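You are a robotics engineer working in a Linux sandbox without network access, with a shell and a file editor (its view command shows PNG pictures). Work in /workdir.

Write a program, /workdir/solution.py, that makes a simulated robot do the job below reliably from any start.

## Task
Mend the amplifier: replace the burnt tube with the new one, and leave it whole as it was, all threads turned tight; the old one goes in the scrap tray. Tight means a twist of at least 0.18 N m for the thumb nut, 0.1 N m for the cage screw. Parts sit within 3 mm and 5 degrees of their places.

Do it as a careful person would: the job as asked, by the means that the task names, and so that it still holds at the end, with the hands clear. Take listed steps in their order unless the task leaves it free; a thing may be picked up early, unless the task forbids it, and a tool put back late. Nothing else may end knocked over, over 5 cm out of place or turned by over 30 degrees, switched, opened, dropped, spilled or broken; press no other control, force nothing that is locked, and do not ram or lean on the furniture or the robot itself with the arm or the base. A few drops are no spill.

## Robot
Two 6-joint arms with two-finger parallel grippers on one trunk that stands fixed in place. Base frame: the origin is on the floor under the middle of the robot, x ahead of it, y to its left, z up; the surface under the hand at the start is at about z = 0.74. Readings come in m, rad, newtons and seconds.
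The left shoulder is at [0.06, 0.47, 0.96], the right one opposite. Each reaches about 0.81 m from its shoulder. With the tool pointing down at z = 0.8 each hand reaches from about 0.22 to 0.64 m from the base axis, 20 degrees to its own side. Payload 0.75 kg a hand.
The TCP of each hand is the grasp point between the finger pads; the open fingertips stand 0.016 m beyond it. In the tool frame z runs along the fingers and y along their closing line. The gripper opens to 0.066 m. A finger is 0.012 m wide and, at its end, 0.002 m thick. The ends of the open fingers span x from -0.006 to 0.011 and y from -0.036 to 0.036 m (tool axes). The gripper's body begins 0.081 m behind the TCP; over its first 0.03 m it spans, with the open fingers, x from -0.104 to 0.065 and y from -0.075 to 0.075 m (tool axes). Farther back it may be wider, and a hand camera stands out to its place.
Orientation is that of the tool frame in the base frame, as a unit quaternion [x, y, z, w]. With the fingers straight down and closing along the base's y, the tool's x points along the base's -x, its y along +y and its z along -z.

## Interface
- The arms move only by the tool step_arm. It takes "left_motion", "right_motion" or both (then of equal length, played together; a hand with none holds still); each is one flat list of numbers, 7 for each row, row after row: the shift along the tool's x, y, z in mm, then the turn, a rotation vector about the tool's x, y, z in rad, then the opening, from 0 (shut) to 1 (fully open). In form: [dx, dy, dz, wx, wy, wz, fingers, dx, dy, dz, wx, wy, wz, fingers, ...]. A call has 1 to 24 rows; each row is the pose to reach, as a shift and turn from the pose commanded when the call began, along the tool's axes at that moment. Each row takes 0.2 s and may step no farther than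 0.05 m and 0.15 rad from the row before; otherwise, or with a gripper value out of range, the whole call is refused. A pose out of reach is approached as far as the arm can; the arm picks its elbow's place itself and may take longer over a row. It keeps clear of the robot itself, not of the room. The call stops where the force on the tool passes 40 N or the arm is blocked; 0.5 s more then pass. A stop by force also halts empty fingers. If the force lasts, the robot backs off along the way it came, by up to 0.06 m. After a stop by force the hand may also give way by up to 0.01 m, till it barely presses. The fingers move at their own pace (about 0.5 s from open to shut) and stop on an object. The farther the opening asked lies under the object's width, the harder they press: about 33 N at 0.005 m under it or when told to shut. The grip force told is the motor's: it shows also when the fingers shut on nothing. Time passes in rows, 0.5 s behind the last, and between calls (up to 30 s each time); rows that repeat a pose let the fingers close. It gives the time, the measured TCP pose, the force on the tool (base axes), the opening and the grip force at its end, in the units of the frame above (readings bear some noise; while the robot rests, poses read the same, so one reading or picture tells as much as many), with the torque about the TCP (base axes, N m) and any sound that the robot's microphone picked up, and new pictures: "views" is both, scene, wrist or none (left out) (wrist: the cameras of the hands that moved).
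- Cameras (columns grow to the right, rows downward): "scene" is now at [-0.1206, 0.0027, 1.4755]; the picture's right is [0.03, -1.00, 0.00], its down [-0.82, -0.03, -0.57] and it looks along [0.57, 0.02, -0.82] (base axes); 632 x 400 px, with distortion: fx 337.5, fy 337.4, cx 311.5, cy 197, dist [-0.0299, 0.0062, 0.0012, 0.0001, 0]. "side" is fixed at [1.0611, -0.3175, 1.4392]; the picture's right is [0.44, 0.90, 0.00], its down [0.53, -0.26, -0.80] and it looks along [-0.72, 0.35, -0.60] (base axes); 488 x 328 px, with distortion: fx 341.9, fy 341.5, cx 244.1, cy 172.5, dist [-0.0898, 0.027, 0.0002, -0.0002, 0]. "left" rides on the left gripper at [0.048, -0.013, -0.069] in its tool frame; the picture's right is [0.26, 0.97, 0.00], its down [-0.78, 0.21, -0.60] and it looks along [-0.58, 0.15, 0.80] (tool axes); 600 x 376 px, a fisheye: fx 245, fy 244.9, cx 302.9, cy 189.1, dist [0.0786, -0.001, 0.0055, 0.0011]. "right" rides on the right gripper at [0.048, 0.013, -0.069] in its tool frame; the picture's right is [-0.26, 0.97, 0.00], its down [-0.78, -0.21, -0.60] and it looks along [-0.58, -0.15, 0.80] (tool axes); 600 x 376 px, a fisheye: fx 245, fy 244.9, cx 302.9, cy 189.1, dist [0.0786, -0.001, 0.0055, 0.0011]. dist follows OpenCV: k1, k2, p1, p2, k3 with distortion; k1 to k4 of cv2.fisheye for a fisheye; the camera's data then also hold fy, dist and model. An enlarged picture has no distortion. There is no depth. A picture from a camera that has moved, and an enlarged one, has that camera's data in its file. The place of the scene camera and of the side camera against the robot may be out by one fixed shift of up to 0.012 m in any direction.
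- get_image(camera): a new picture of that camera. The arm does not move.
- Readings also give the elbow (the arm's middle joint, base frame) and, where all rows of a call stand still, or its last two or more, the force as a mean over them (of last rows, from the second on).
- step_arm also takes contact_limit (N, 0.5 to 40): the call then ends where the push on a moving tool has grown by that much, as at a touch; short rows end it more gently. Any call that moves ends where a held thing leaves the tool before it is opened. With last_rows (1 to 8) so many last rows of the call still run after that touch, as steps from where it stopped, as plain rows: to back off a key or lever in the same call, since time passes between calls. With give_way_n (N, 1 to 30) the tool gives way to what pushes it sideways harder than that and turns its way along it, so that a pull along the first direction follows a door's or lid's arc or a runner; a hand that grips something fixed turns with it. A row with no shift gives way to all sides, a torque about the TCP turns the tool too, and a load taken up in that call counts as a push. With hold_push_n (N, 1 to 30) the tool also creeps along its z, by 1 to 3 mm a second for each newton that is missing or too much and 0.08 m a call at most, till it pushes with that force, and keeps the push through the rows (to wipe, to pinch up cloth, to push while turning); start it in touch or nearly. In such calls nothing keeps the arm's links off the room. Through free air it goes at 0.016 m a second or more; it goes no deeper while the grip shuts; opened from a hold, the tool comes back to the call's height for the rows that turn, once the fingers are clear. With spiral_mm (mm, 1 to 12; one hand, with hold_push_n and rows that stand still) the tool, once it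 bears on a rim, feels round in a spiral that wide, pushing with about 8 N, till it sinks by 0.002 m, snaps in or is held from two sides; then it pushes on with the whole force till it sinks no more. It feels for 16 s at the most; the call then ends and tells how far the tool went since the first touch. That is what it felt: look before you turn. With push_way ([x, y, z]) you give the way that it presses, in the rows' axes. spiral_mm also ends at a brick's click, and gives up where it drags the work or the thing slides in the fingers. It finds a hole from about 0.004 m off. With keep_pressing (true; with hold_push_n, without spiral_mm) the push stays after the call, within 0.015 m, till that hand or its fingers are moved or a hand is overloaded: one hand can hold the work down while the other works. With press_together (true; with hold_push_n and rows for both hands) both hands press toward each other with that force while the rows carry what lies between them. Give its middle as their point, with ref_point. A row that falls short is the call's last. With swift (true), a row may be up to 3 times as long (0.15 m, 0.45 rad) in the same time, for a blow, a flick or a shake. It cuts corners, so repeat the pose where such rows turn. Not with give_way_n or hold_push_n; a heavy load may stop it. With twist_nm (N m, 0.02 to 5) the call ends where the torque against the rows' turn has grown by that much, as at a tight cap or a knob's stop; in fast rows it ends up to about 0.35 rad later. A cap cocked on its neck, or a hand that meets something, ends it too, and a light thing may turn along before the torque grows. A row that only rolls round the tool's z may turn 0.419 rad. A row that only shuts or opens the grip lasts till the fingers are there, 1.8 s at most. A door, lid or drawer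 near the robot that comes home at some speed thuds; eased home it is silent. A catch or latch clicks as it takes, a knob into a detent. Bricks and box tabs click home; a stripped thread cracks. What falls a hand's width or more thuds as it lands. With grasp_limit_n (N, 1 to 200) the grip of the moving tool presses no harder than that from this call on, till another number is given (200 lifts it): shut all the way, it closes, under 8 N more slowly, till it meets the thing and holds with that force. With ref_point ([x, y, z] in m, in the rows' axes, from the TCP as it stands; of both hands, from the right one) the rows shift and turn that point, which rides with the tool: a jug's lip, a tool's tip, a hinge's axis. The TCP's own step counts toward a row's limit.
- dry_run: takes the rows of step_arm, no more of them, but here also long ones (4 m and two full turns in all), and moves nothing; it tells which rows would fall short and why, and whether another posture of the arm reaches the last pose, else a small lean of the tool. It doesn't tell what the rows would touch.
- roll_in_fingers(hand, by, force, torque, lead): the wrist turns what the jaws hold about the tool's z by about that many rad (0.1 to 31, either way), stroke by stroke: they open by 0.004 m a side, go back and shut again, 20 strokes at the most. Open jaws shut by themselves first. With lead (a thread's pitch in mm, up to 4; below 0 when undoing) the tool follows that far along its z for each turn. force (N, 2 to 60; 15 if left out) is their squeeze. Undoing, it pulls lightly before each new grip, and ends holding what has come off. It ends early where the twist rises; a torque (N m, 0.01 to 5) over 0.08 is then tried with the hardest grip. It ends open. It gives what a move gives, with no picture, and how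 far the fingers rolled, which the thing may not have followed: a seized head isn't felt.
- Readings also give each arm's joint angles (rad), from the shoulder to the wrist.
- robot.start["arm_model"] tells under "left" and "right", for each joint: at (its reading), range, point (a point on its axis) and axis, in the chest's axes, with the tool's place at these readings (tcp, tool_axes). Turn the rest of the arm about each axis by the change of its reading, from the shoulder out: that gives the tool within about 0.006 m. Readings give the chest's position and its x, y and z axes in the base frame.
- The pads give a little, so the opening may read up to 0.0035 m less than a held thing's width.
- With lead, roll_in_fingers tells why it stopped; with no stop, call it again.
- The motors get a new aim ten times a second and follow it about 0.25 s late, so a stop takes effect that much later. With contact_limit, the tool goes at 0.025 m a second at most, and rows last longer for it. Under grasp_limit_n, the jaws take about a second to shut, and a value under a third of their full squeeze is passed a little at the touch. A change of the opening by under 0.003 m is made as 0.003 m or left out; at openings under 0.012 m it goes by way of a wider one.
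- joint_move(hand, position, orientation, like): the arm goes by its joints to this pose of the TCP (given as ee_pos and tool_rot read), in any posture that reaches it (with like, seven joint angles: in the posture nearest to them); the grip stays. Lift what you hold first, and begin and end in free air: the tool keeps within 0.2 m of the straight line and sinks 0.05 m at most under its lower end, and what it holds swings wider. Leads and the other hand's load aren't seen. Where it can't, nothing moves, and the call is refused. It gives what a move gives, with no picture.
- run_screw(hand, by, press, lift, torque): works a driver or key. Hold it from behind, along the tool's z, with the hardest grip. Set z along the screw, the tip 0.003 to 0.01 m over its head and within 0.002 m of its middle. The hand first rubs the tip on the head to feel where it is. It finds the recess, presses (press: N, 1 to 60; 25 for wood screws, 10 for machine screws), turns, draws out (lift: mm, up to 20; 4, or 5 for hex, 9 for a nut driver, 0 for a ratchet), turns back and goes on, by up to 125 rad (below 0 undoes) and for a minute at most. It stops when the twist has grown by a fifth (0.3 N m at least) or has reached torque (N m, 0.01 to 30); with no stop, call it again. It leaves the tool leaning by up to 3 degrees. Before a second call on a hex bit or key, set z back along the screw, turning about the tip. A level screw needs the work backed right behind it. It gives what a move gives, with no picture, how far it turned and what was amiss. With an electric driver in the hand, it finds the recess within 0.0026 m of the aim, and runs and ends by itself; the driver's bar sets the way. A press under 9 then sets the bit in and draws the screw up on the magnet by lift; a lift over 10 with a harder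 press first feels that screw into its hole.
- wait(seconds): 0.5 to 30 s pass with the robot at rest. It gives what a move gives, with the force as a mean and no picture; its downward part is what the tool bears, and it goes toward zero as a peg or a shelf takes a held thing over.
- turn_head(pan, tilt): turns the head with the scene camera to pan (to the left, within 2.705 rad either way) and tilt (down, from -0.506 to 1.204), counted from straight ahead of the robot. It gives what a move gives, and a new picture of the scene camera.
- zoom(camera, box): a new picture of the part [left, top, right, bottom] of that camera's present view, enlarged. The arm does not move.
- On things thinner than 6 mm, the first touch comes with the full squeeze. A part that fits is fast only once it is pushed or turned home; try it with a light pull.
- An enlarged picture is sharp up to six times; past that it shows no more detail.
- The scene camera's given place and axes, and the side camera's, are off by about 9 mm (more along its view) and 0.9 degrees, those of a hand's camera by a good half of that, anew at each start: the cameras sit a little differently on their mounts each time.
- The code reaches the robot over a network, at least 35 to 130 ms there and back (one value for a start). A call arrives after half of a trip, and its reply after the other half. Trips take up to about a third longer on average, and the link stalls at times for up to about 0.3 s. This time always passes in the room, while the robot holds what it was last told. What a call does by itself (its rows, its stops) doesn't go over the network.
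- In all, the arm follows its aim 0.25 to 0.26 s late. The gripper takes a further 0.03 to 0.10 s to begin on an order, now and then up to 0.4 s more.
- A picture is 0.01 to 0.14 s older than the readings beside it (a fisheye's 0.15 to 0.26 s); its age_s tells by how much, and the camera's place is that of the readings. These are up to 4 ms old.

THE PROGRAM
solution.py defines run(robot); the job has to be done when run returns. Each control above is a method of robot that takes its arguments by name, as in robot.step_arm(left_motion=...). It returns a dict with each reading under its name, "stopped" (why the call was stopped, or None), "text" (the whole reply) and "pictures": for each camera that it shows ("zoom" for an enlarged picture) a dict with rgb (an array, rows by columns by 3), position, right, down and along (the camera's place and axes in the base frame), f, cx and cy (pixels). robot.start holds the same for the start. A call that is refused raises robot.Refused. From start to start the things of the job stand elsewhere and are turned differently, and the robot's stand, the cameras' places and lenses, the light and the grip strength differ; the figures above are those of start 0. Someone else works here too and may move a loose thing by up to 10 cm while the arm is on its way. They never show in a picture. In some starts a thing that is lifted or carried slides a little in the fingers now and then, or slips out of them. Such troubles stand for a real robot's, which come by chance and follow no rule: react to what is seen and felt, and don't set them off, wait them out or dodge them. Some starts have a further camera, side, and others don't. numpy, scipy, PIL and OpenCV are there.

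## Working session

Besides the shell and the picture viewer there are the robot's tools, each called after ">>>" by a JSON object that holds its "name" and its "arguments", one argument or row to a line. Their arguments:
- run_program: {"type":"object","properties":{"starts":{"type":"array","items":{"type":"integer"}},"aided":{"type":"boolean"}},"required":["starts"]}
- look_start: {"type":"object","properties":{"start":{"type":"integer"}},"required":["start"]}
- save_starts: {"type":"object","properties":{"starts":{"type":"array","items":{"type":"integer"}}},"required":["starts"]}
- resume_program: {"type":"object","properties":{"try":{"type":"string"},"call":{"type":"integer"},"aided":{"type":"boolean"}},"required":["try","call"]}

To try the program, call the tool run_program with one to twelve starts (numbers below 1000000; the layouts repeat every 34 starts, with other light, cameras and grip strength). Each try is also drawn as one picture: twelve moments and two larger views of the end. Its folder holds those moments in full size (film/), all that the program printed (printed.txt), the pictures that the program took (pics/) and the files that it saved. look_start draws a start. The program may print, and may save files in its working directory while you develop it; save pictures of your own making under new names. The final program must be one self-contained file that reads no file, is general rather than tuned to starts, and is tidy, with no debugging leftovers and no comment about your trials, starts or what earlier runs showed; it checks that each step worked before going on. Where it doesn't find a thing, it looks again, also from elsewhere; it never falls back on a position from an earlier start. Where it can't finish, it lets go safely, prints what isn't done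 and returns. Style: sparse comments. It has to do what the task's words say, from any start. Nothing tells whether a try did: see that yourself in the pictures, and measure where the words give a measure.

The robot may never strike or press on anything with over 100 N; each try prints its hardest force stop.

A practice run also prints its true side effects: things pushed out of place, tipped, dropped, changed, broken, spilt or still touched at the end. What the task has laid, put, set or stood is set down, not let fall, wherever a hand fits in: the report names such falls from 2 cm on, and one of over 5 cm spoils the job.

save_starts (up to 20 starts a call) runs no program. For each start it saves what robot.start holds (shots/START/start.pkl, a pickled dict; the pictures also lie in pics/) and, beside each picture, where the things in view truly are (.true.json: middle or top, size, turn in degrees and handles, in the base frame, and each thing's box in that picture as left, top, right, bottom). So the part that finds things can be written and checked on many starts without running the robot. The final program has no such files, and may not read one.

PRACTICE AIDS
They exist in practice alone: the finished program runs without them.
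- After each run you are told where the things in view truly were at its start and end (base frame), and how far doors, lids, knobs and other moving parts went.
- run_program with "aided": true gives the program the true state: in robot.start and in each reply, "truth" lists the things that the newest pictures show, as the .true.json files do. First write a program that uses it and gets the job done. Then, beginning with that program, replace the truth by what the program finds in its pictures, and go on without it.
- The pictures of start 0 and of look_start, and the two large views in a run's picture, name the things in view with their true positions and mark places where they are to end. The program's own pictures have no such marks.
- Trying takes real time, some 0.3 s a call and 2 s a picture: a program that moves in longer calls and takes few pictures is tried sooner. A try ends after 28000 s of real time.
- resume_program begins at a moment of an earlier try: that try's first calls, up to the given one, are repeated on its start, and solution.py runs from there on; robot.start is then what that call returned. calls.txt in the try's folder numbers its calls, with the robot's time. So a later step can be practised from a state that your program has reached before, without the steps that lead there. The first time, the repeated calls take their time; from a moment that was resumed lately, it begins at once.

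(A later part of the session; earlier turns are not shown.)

>>> {"name": "run_program", "arguments": {
  "starts": [103,181,200,201,218,219,235,263,287,299]
}}

```text
start 103: the program ran to its end; ended at 1425 s after 709 calls; force stops 2, the hardest at 40 N; side effects: none; picture: runs/065_start103/film.png
truly, at the start (base frame, m): tube retainer bar middle [0.359, -0.016, 0.879], turned -90.0 degrees; tube cage middle [0.359, -0.04, 0.873], turned -90.0 degrees; rectifier tube middle [0.359, -0.106, 0.838], turned -90.0 degrees; tube middle [0.359, -0.052, 0.842], turned -90.0 degrees; tube middle [0.321, -0.388, 0.755], turned -48.0 degrees; thumb nut middle [0.359, -0.016, 0.893], turned -90.0 degrees; cage screw middle [0.359, 0.068, 0.916], turned -90.0 degrees; cage screw middle [0.359, -0.148, 0.916], turned -90.0 degrees; burnt tube middle [0.359, 0.02, 0.842], turned -90.0 degrees; scrap top [0.442, -0.354, 0.744], turned -88.0 degrees; tube power amplifier middle [0.395, -0.04, 0.829], turned -90.0 degrees; cross screwdriver middle [0.432, -0.232, 0.755], turned 10.0 degrees; scrap tray middle [0.442, -0.354, 0.756], turned -88.0 degrees; leaflet middle [0.673, 0.041, 0.873], turned -99.0 degrees
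truly, at the end (base frame, m): tube retainer bar middle [0.358, -0.015, 0.879], turned -91.0 degrees; tube cage middle [0.359, -0.041, 0.873], turned -90.0 degrees; rectifier tube middle [0.359, -0.106, 0.838], turned -90.0 degrees; tube middle [0.359, -0.052, 0.842], turned -90.0 degrees; tube middle [0.359, 0.02, 0.842], turned -89.0 degrees; thumb nut middle [0.359, -0.016, 0.893], turned -36.0 degrees; cage screw middle [0.359, 0.068, 0.916], turned 32.0 degrees; cage screw middle [0.359, -0.148, 0.916], turned 31.0 degrees; burnt tube middle [0.438, -0.353, 0.76], turned 127.0 degrees; scrap top [0.442, -0.354, 0.744], turned -88.0 degrees; scrap tray middle [0.442, -0.354, 0.756], turned -88.0 degrees; cross screwdriver middle [0.432, -0.232, 0.755], turned 10.0 degrees
['d1@707'] t=1425 n=709 real=1426 cpu=36

start 181: the program ran to its end; ended at 1082 s after 613 calls; force stops 0; side effects: none; picture: runs/065_start181/film.png
truly, at the start (base frame, m): tube retainer bar middle [0.409, -0.016, 0.879], turned -90.0 degrees; tube cage middle [0.409, -0.04, 0.873], turned -90.0 degrees; rectifier tube middle [0.409, -0.106, 0.838], turned -90.0 degrees; tube middle [0.409, -0.052, 0.842], turned -90.0 degrees; tube middle [0.284, -0.078, 0.755], turned 104.0 degrees; thumb nut middle [0.409, -0.016, 0.893], turned -90.0 degrees; cage screw middle [0.409, 0.068, 0.916], turned -90.0 degrees; cage screw middle [0.409, -0.148, 0.916], turned -90.0 degrees; burnt tube middle [0.409, 0.02, 0.842], turned -90.0 degrees; scrap top [0.414, -0.411, 0.744], turned -58.0 degrees; tube power amplifier middle [0.445, -0.04, 0.829], turned -90.0 degrees; cross screwdriver middle [0.46, -0.255, 0.755], turned 0.0 degrees; scrap tray middle [0.414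, -0.411, 0.756], turned -58.0 degrees
truly, at the end (base frame, m): tube retainer bar middle [0.409, -0.016, 0.879], turned -94.0 degrees; tube cage middle [0.476, 0.343, 0.817], turned -1.0 degrees; rectifier tube middle [0.409, -0.106, 0.838], turned -90.0 degrees; tube middle [0.409, -0.052, 0.842], turned -90.0 degrees; tube middle [0.409, 0.02, 0.842], turned -90.0 degrees; thumb nut middle [0.476, -0.051, 0.804], turned 137.0 degrees; cage screw middle [0.37, 0.344, 0.86], turned 140.0 degrees; burnt tube middle [0.409, -0.408, 0.759], turned 145.0 degrees; scrap top [0.414, -0.411, 0.744], turned -58.0 degrees; scrap tray middle [0.414, -0.411, 0.756], turned -58.0 degrees; cross screwdriver middle [0.46, -0.255, 0.755], turned 0.0 degrees
tighten the thumb nut: the fingers do not get hold of a threaded part
   at call 417 ('Trouble', ['do_nut:403', 'do_up:97', 'turn:66', 'take:61'])
tighten the thumb nut: the fingers do not get hold of a threaded part
   at call 459 ('Trouble', ['do_nut:403', 'do_up:97', 'turn:66', 'take:61'])
tighten the thumb nut: the fingers do not get hold of a threaded part
   at call 509 ('Trouble', ['do_nut:403', 'do_up:97', 'turn:66', 'take:61'])
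tighten the thumb nut: the fingers do not get hold of a threaded part
   at call 559 ('Trouble', ['do_nut:403', 'do_up:97', 'turn:66', 'take:61'])
tighten the thumb nut: the fingers do not get hold of a threaded part
   at call 609 ('Trouble', ['do_nut:403', 'do_up:97', 'turn:66', 'take:61'])
GAVE UP at nuttight
['nuton@369'] t=1082 n=613 real=1056 cpu=35

start 200: the program ran to its end; ended at 1518 s after 832 calls; force stops 0; side effects: none; picture: runs/065_start200/film.png
truly, at the start (base frame, m): tube retainer bar middle [0.359, 0.084, 0.879], turned -90.0 degrees; tube cage middle [0.359, 0.06, 0.873], turned -90.0 degrees; rectifier tube middle [0.359, -0.006, 0.838], turned -90.0 degrees; tube middle [0.359, 0.048, 0.842], turned -90.0 degrees; tube middle [0.302, -0.24, 0.755], turned -13.0 degrees; thumb nut middle [0.359, 0.084, 0.893], turned -90.0 degrees; cage screw middle [0.359, 0.168, 0.916], turned -90.0 degrees; cage screw middle [0.359, -0.048, 0.916], turned -90.0 degrees; burnt tube middle [0.359, 0.12, 0.842], turned -90.0 degrees; scrap top [0.526, -0.313, 0.744], turned -89.0 degrees; tube power amplifier middle [0.395, 0.06, 0.829], turned -90.0 degrees; cross screwdriver middle [0.458, -0.167, 0.755], turned -12.0 degrees; scrap tray middle [0.526, -0.313, 0.756], turned -89.0 degrees; leaflet middle [0.629, 0.162, 0.873], turned -89.0 degrees
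truly, at the end (base frame, m): tube retainer bar middle [0.359, 0.084, 0.879], turned -89.0 degrees; tube cage middle [0.359, 0.06, 0.873], turned -90.0 degrees; rectifier tube middle [0.359, -0.006, 0.838], turned -90.0 degrees; tube middle [0.359, 0.048, 0.842], turned -90.0 degrees; tube middle [0.359, 0.12, 0.842], turned -91.0 degrees; thumb nut middle [0.359, 0.084, 0.893], turned 30.0 degrees; cage screw middle [0.359, 0.168, 0.916], turned 31.0 degrees; cage screw middle [0.359, -0.048, 0.916], turned 23.0 degrees; burnt tube middle [0.519, -0.314, 0.76], turned -152.0 degrees; scrap top [0.526, -0.313, 0.744], turned -89.0 degrees; scrap tray middle [0.526, -0.313, 0.756], turned -89.0 degrees; cross screwdriver middle [0.458, -0.167, 0.755], turned -12.0 degrees; medium diffuser block middle [0.53, -0.585, 0.778], turned 95.0 degrees; tube power amplifier middle [0.395, 0.06, 0.829], turned -90.0 degrees
['d1@830'] t=1518 n=832 real=1522 cpu=57

start 201: the program ran to its end; ended at 496 s after 230 calls; force stops 0; side effects: pa bar is still touched; picture: runs/065_start201/film.png
truly, at the start (base frame, m): tube retainer bar middle [0.336, 0.172, 0.879], turned -45.0 degrees; tube cage middle [0.353, 0.155, 0.873], turned -45.0 degrees; rectifier tube middle [0.4, 0.108, 0.838], turned -45.0 degrees; tube middle [0.361, 0.146, 0.842], turned -45.0 degrees; tube middle [0.385, -0.03, 0.755], turned -86.0 degrees; thumb nut middle [0.336, 0.172, 0.893], turned -45.0 degrees; cage screw middle [0.276, 0.231, 0.916], turned -45.0 degrees; burnt tube middle [0.31, 0.197, 0.842], turned -45.0 degrees; scrap top [0.613, -0.096, 0.744], turned 130.0 degrees; tube power amplifier middle [0.378, 0.18, 0.829], turned -45.0 degrees; cross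 screwdriver middle [0.562, 0.045, 0.755], turned 43.0 degrees
truly, at the end (base frame, m): tube retainer bar middle [0.302, 0.381, 1.05], turned -29.0 degrees; tube cage middle [0.364, 0.585, 0.817], turned 67.0 degrees; rectifier tube middle [0.4, 0.108, 0.838], turned -45.0 degrees; tube middle [0.361, 0.146, 0.842], turned -45.0 degrees; tube middle [0.385, -0.03, 0.755], turned -86.0 degrees; thumb nut middle [0.285, -0.014, 0.748], turned 71.0 degrees; cage screw middle [0.318, 0.486, 0.891], turned -157.0 degrees; cage screw middle [0.406, 0.686, 0.86], turned -157.0 degrees; burnt tube middle [0.31, 0.197, 0.842], turned -45.0 degrees; scrap top [0.613, -0.096, 0.744], turned 130.0 degrees; tube power amplifier middle [0.378, 0.18, 0.829], turned -45.0 degrees; leaflet middle [0.604, 0.4, 0.873], turned -54.0 degrees
take the retainer bar off: there is no room for the retainer bar
   at call 217 ('Trouble', ['take_off:207', 'park:174', 'parking:153'])
take the retainer bar off: there is no room for the retainer bar
   at call 219 ('Trouble', ['take_off:207', 'park:174', 'parking:153'])
take the retainer bar off: there is no room for the retainer bar
   at call 221 ('Trouble', ['take_off:207', 'park:174', 'parking:153'])
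take the retainer bar off: there is no room for the retainer bar
   at call 222 ('Trouble', ['take_off:207', 'park:174', 'parking:153'])
take the retainer bar off: there is no room for the retainer bar
   at call 223 ('Trouble', ['take_off:207', 'park:174', 'parking:153'])
GAVE UP at baroff
empty: there is no room for the retainer bar
   at call 224 ('Trouble', ['empty_hands:811', 'park:174', 'parking:153'])
empty: there is no room for the retainer bar
   at call 225 ('Trouble', ['empty_hands:811', 'park:174', 'parking:153'])
empty: there is no room for the retainer bar
   at call 226 ('Trouble', ['empty_hands:811', 'park:174', 'parking:153'])
empty: there is no room for the retainer bar
   at call 227 ('Trouble', ['empty_hands:811', 'park:174', 'parking:153'])
empty: there is no room for the retainer bar
   at call 228 ('Trouble', ['empty_hands:811', 'park:174', 'parking:153'])
['nutoff@207'] t=496 n=230 real=564 cpu=75

start 218: the program ran to its end; ended at 1058 s after 609 calls; force stops 0; side effects: none; picture: runs/065_start218/film.png
truly, at the start (base frame, m): tube retainer bar middle [0.459, 0.084, 0.879], turned -90.0 degrees; tube cage middle [0.459, 0.06, 0.873], turned -90.0 degrees; rectifier tube middle [0.459, -0.006, 0.838], turned -90.0 degrees; tube middle [0.459, 0.048, 0.842], turned -90.0 degrees; tube middle [0.388, -0.091, 0.755], turned 53.0 degrees; thumb nut middle [0.459, 0.084, 0.893], turned -90.0 degrees; cage screw middle [0.459, 0.168, 0.916], turned -90.0 degrees; burnt tube middle [0.459, 0.12, 0.842], turned -90.0 degrees; scrap top [0.575, -0.272, 0.744], turned -108.0 degrees; cross screwdriver middle [0.529, -0.148, 0.755], turned 0.0 degrees; tube power amplifier middle [0.495, 0.06, 0.829], turned -90.0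 degrees; scrap tray middle [0.575, -0.272, 0.756], turned -108.0 degrees
truly, at the end (base frame, m): tube retainer bar middle [0.46, 0.084, 0.879], turned -91.0 degrees; tube cage middle [0.459, 0.06, 0.873], turned -90.0 degrees; rectifier tube middle [0.459, -0.006, 0.838], turned -90.0 degrees; tube middle [0.459, 0.048, 0.842], turned -90.0 degrees; tube middle [0.459, 0.12, 0.842], turned -91.0 degrees; thumb nut middle [0.459, 0.084, 0.893], turned -24.0 degrees; cage screw middle [0.457, 0.17, 0.922], turned 39.0 degrees; cage screw middle [0.459, -0.048, 0.922], turned 47.0 degrees; burnt tube middle [0.571, -0.27, 0.76], turned 107.0 degrees; scrap top [0.575, -0.272, 0.744], turned -108.0 degrees; scrap tray middle [0.575, -0.272, 0.756], turned -108.0 degrees; cross screwdriver middle [0.529, -0.148, 0.755], turned 0.0 degrees
put the cage back: the cage does not go down on its pins
   at call 484 ('Trouble', ['cage_on:370'])
tighten the left cage screw: the fingers do not get hold of a threaded part
   at call 561 ('Trouble', ['do_screw:116', 'do_up:97', 'turn:66', 'take:61'])
tighten the left cage screw: a cage screw is not in sight
   at call 574 ('Trouble', ['do_screw:115', 'thread_of:103'])
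tighten the left cage screw: a cage screw is not in sight
   at call 585 ('Trouble', ['do_screw:115', 'thread_of:103'])
tighten the left cage screw: a cage screw is not in sight
   at call 596 ('Trouble', ['do_screw:115', 'thread_of:103'])
tighten the left cage screw: a cage screw is not in sight
   at call 607 ('Trouble', ['do_screw:115', 'thread_of:103'])
GAVE UP at d0
['cageon@506'] t=1058 n=609 real=1006 cpu=35

start 219: the program ran to its end; ended at 897 s after 496 calls; force stops 5, the hardest at 40 N; side effects: none; picture: runs/065_start219/film.png
truly, at the start (base frame, m): tube retainer bar middle [0.459, 0.134, 0.879], turned -90.0 degrees; tube cage middle [0.459, 0.11, 0.873], turned -90.0 degrees; rectifier tube middle [0.459, 0.044, 0.838], turned -90.0 degrees; tube middle [0.459, 0.098, 0.842], turned -90.0 degrees; tube middle [0.34, -0.2, 0.789], turned -90.0 degrees; thumb nut middle [0.459, 0.134, 0.893], turned -90.0 degrees; cage screw middle [0.459, 0.218, 0.916], turned -90.0 degrees; burnt tube middle [0.459, 0.17, 0.842], turned -90.0 degrees; scrap top [0.524, -0.257, 0.744], turned -147.0 degrees; cross screwdriver middle [0.516, -0.078, 0.755], turned -6.0 degrees; scrap tray middle [0.524, -0.257, 0.756], turned -147.0 degrees; tube power amplifier middle [0.495, 0.11, 0.829], turned -90.0 degrees
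truly, at the end (base frame, m): 
take the thumb nut off: something has slipped out of the left hand
   at call 218 ('Lost', ['take_off:207', 'park:178', 'travel:299', 'go:288', 'drive:277', 'play:362'])
put the thumb nut back: stopped in row 2 (left hand): the force on the tool passed its limit at 40 N (the readings are from after the stop)
   at call 416 ('Trouble', ['nut_on:395', 'put_over_stud:299', 'obtain:212', 'fetch:272', 'grasp:160', 'lower:246', 'drive:285'])
put the thumb nut back: stopped in row 6 (left hand): the force on the tool passed its limit at 40 N (the readings are from after the stop)
   at call 435 ('Trouble', ['nut_on:395', 'put_over_stud:299', 'obtain:212', 'fetch:272', 'grasp:159', 'hover:238', 'place_logged:37', 'place:228', 'drive:285'])
put the thumb nut back: stopped in row 2 (left hand): the force on the tool passed its limit at 40 N (the readings are from after the stop)
   at call 454 ('Trouble', ['nut_on:395', 'put_over_stud:299', 'obtain:212', 'fetch:272', 'grasp:160', 'lower:246', 'drive:285'])
put the thumb nut back: stopped in row 2 (left hand): the force on the tool passed its limit at 40 N (the readings are from after the stop)
   at call 473 ('Trouble', ['nut_on:395', 'put_over_stud:299', 'obtain:212', 'fetch:272', 'grasp:160', 'lower:246', 'drive:285'])
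put the thumb nut back: stopped in row 2 (left hand): the force on the tool passed its limit at 40 N (the readings are from after the stop)
   at call 492 ('Trouble', ['nut_on:395', 'put_over_stud:299', 'obtain:212', 'fetch:272', 'grasp:160', 'lower:246', 'drive:285'])
GAVE UP at nuton
['baron@399'] t=897 n=496 real=888 cpu=41

start 235: the program ran to its end; ended at 474 s after 221 calls; force stops 0; side effects: pa bar is still touched; picture: runs/065_start235/film.png
truly, at the start (base frame, m): tube retainer bar middle [0.336, 0.172, 0.879], turned -45.0 degrees; tube cage middle [0.353, 0.155, 0.873], turned -45.0 degrees; rectifier tube middle [0.4, 0.108, 0.838], turned -45.0 degrees; tube middle [0.361, 0.146, 0.842], turned -45.0 degrees; tube middle [0.385, -0.03, 0.755], turned -86.0 degrees; thumb nut middle [0.336, 0.172, 0.893], turned -45.0 degrees; cage screw middle [0.276, 0.231, 0.916], turned -45.0 degrees; cage screw middle [0.429, 0.078, 0.916], turned -45.0 degrees; burnt tube middle [0.31, 0.197, 0.842], turned -45.0 degrees; scrap top [0.613, -0.096, 0.744], turned 130.0 degrees; leaflet middle [0.588, 0.344, 0.873], turned -41.0 degrees; tube power amplifier middle [0.378, 0.18, 0.829], turned -45.0 degrees; cross screwdriver middle [0.562, 0.045, 0.755], turned 43.0 degrees; scrap tray middle [0.613, -0.096, 0.756], turned 130.0 degrees
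truly, at the end (base frame, m): tube retainer bar middle [0.301, 0.38, 1.048], turned -29.0 degrees; tube cage middle [0.369, 0.582, 0.817], turned 67.0 degrees; rectifier tube middle [0.4, 0.108, 0.838], turned -45.0 degrees; tube middle [0.361, 0.146, 0.842], turned -45.0 degrees; tube middle [0.385, -0.03, 0.755], turned -86.0 degrees; thumb nut middle [0.283, 0.0, 0.748], turned 67.0 degrees; cage screw middle [0.327, 0.481, 0.86], turned -152.0 degrees; cage screw middle [0.41, 0.68, 0.86], turned -140.0 degrees; burnt tube middle [0.31, 0.197, 0.842], turned -45.0 degrees; scrap top [0.613, -0.096, 0.744], turned 130.0 degrees; tube power amplifier middle [0.378, 0.18, 0.829], turned -45.0 degrees; leaflet middle [0.602, 0.399, 0.873], turned -54.0 degrees
take the retainer bar off: there is no room for the retainer bar
   at call 217 ('Trouble', ['take_off:207', 'park:174', 'parking:153'])
take the retainer bar off: there is no room for the retainer bar
   at call 218 ('Trouble', ['take_off:207', 'park:174', 'parking:153'])
take the retainer bar off: there is no room for the retainer bar
   at call 219 ('Trouble', ['take_off:207', 'park:174', 'parking:153'])
take the retainer bar off: there is no room for the retainer bar
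   at call 219 ('Trouble', ['take_off:207', 'park:174', 'parking:153'])
take the retainer bar off: there is no room for the retainer bar
   at call 219 ('Trouble', ['take_off:207', 'park:174', 'parking:153'])
GAVE UP at baroff
empty: there is no room for the retainer bar
   at call 219 ('Trouble', ['empty_hands:811', 'park:174', 'parking:153'])
empty: there is no room for the retainer bar
   at call 219 ('Trouble', ['empty_hands:811', 'park:174', 'parking:153'])
empty: there is no room for the retainer bar
   at call 219 ('Trouble', ['empty_hands:811', 'park:174', 'parking:153'])
empty: there is no room for the retainer bar
   at call 219 ('Trouble', ['empty_hands:811', 'park:174', 'parking:153'])
empty: there is no room for the retainer bar
   at call 219 ('Trouble', ['empty_hands:811', 'park:174', 'parking:153'])
['nutoff@208'] t=474 n=221 real=536 cpu=72

start 263: the program ran to its end; ended at 1091 s after 631 calls; force stops 2, the hardest at 40 N; side effects: none; picture: runs/065_start263/film.png
truly, at the start (base frame, m): tube retainer bar middle [0.409, 0.134, 0.879], turned -90.0 degrees; tube cage middle [0.409, 0.11, 0.873], turned -90.0 degrees; rectifier tube middle [0.409, 0.044, 0.838], turned -90.0 degrees; tube middle [0.409, 0.098, 0.842], turned -90.0 degrees; tube middle [0.256, 0.062, 0.755], turned -5.0 degrees; thumb nut middle [0.409, 0.134, 0.893], turned -90.0 degrees; cage screw middle [0.409, 0.218, 0.916], turned -90.0 degrees; cage screw middle [0.409, 0.002, 0.916], turned -90.0 degrees; burnt tube middle [0.409, 0.17, 0.842], turned -90.0 degrees; scrap top [0.468, -0.228, 0.744], turned -128.0 degrees; tube power amplifier middle [0.445, 0.11, 0.829], turned -90.0 degrees; cross screwdriver middle [0.457, -0.099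, 0.755], turned -5.0 degrees; scrap tray middle [0.468, -0.228, 0.756], turned -128.0 degrees
truly, at the end (base frame, m): tube retainer bar middle [0.408, 0.135, 0.879], turned 89.0 degrees; tube cage middle [0.457, 0.344, 0.85], turned -69.0 degrees; rectifier tube middle [0.407, 0.046, 0.838], turned -91.0 degrees; tube middle [0.407, 0.1, 0.842], turned -91.0 degrees; tube middle [0.408, 0.172, 0.842], turned -91.0 degrees; thumb nut middle [0.408, 0.136, 0.893], turned -5.0 degrees; cage screw middle [0.497, 0.363, 0.748], turned -8.0 degrees; cage screw middle [0.654, 0.471, 0.744], turned 61.0 degrees; burnt tube middle [0.46, -0.231, 0.759], turned -151.0 degrees; scrap top [0.468, -0.228, 0.744], turned -128.0 degrees; scrap tray middle [0.468, -0.228, 0.756], turned -128.0 degrees; tube power amplifier middle [0.443, 0.111, 0.829], turned -91.0 degrees; medium diffuser block middle [0.58, -0.535, 0.778], turned 95.0 degrees; cross screwdriver middle [0.457, -0.099, 0.755], turned -5.0 degrees
put the retainer bar back: the fingers did not get hold
   at call 353 ('Trouble', ['bar_on:416', 'put_over_stud:299', 'obtain:212', 'fetch:272', 'grasp:168'])
put the cage back: the cage does not go down on its pins
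   at call 506 ('Trouble', ['cage_on:370'])
put the cage back: the cage does not go down on its pins
   at call 522 ('Trouble', ['cage_on:370'])
put the cage back: something has slipped out of the left hand
   at call 523 ('Lost', ['back_off:807', 'go:288', 'drive:277', 'play:362'])
put the cage back: the cage does not go down on its pins
   at call 607 ('Trouble', ['cage_on:370'])
put the cage back: the cage does not go down on its pins
   at call 617 ('Trouble', ['cage_on:370'])
GAVE UP at cageon
empty: stopped in row 4 (left hand): the force on the tool passed its limit at 40 N (the readings are from after the stop)
   at call 619 ('Trouble', ['empty_hands:811', 'park:177', 'go:288', 'drive:285'])
empty: stopped in row 6 (left hand): the force on the tool passed its limit at 40 N (the readings are from after the stop)
   at call 622 ('Trouble', ['empty_hands:811', 'park:177', 'go:288', 'drive:285'])
empty: something has slipped out of the left hand
   at call 626 ('Lost', ['empty_hands:811', 'park:178', 'travel:299', 'go:288', 'drive:277', 'play:362'])
['nuttight@483'] t=1091 n=631 real=1091 cpu=41

start 287: the program ran to its end; ended at 1326 s after 711 calls; force stops 0; side effects: none; picture: runs/065_start287/film.png
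truly, at the start (base frame, m): tube retainer bar middle [0.459, 0.134, 0.879], turned -90.0 degrees; tube cage middle [0.459, 0.11, 0.873], turned -90.0 degrees; rectifier tube middle [0.459, 0.044, 0.838], turned -90.0 degrees; tube middle [0.459, 0.098, 0.842], turned -90.0 degrees; tube middle [0.34, -0.2, 0.789], turned -90.0 degrees; thumb nut middle [0.459, 0.134, 0.893], turned -90.0 degrees; cage screw middle [0.459, 0.218, 0.916], turned -90.0 degrees; burnt tube middle [0.459, 0.17, 0.842], turned -90.0 degrees; scrap top [0.524, -0.257, 0.744], turned -147.0 degrees; tube power amplifier middle [0.495, 0.11, 0.829], turned -90.0 degrees; cross screwdriver middle [0.516, -0.078, 0.755], turned -6.0 degrees; scrap tray middle [0.524, -0.257, 0.756], turned -147.0 degrees
truly, at the end (base frame, m): tube retainer bar middle [0.46, 0.134, 0.879], turned -90.0 degrees; tube cage middle [0.459, 0.11, 0.873], turned -90.0 degrees; rectifier tube middle [0.459, 0.044, 0.838], turned -90.0 degrees; tube middle [0.459, 0.098, 0.842], turned -90.0 degrees; tube middle [0.459, 0.17, 0.842], turned -91.0 degrees; thumb nut middle [0.459, 0.134, 0.893], turned 0.0 degrees; cage screw middle [0.459, 0.218, 0.916], turned 27.0 degrees; cage screw middle [0.459, 0.002, 0.916], turned 35.0 degrees; burnt tube middle [0.522, -0.256, 0.76], turned 104.0 degrees; scrap top [0.524, -0.257, 0.744], turned -147.0 degrees; scrap tray middle [0.524, -0.257, 0.756], turned -147.0 degrees; tube power amplifier middle [0.495, 0.11, 0.829], turned -90.0 degrees
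['d1@709'] t=1326 n=711 real=1421 cpu=43

start 299: the program ran to its end; ended at 1307 s after 748 calls; force stops 0; side effects: none; picture: runs/065_start299/film.png
truly, at the start (base frame, m): tube retainer bar middle [0.359, 0.084, 0.879], turned -90.0 degrees; tube cage middle [0.359, 0.06, 0.873], turned -90.0 degrees; rectifier tube middle [0.359, -0.006, 0.838], turned -90.0 degrees; tube middle [0.359, 0.048, 0.842], turned -90.0 degrees; tube middle [0.226, -0.018, 0.755], turned 40.0 degrees; thumb nut middle [0.359, 0.084, 0.893], turned -90.0 degrees; cage screw middle [0.359, 0.168, 0.916], turned -90.0 degrees; cage screw middle [0.359, -0.048, 0.916], turned -90.0 degrees; burnt tube middle [0.359, 0.12, 0.842], turned -90.0 degrees; scrap top [0.405, -0.283, 0.744], turned 161.0 degrees; tube power amplifier middle [0.395, 0.06, 0.829], turned -90.0 degrees; cross screwdriver middle [0.419, -0.137, 0.755], turned 8.0 degrees; scrap tray middle [0.405, -0.283, 0.756], turned 161.0 degrees; leaflet middle [0.681, -0.017, 0.873], turned -80.0 degrees
truly, at the end (base frame, m): tube retainer bar middle [0.36, 0.084, 0.879], turned -90.0 degrees; tube cage middle [0.359, 0.06, 0.873], turned -90.0 degrees; rectifier tube middle [0.359, -0.006, 0.838], turned -90.0 degrees; tube middle [0.359, 0.048, 0.842], turned -90.0 degrees; tube middle [0.359, 0.12, 0.842], turned -90.0 degrees; thumb nut middle [0.359, 0.084, 0.893], turned -11.0 degrees; cage screw middle [0.37, 0.093, 0.923], turned -114.0 degrees; cage screw middle [0.362, -0.051, 0.923], turned 70.0 degrees; burnt tube middle [0.391, -0.287, 0.759], turned 168.0 degrees; scrap top [0.405, -0.283, 0.744], turned 161.0 degrees; scrap tray middle [0.405, -0.283, 0.756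], turned 161.0 degrees; cross screwdriver middle [0.419, -0.137, 0.755], turned 8.0 degrees; medium diffuser block middle [0.53, -0.585, 0.778], turned 95.0 degrees; tube power amplifier middle [0.395, 0.06, 0.829], turned -90.0 degrees
put the retainer bar back: something has slipped out of the left hand
   at call 478 ('Lost', ['bar_on:416', 'put_over_stud:300', 'travel:299', 'go:288', 'drive:277', 'play:362'])
put the cage back: the cage does not go down on its pins
   at call 633 ('Trouble', ['cage_on:370'])
tighten the left cage screw: a cage screw is not in sight
   at call 661 ('Trouble', ['do_screw:115', 'thread_of:103'])
tighten the left cage screw: a cage screw is not in sight
   at call 672 ('Trouble', ['do_screw:115', 'thread_of:103'])
tighten the left cage screw: a cage screw is not in sight
   at call 683 ('Trouble', ['do_screw:115', 'thread_of:103'])
tighten the left cage screw: a cage screw is not in sight
   at call 694 ('Trouble', ['do_screw:115', 'thread_of:103'])
tighten the left cage screw: the fingers do not get hold of a threaded part
   at call 745 ('Trouble', ['do_screw:116', 'do_up:97', 'turn:66', 'take:61'])
GAVE UP at d0
['cageon@653'] t=1307 n=748 real=1221 cpu=44
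```

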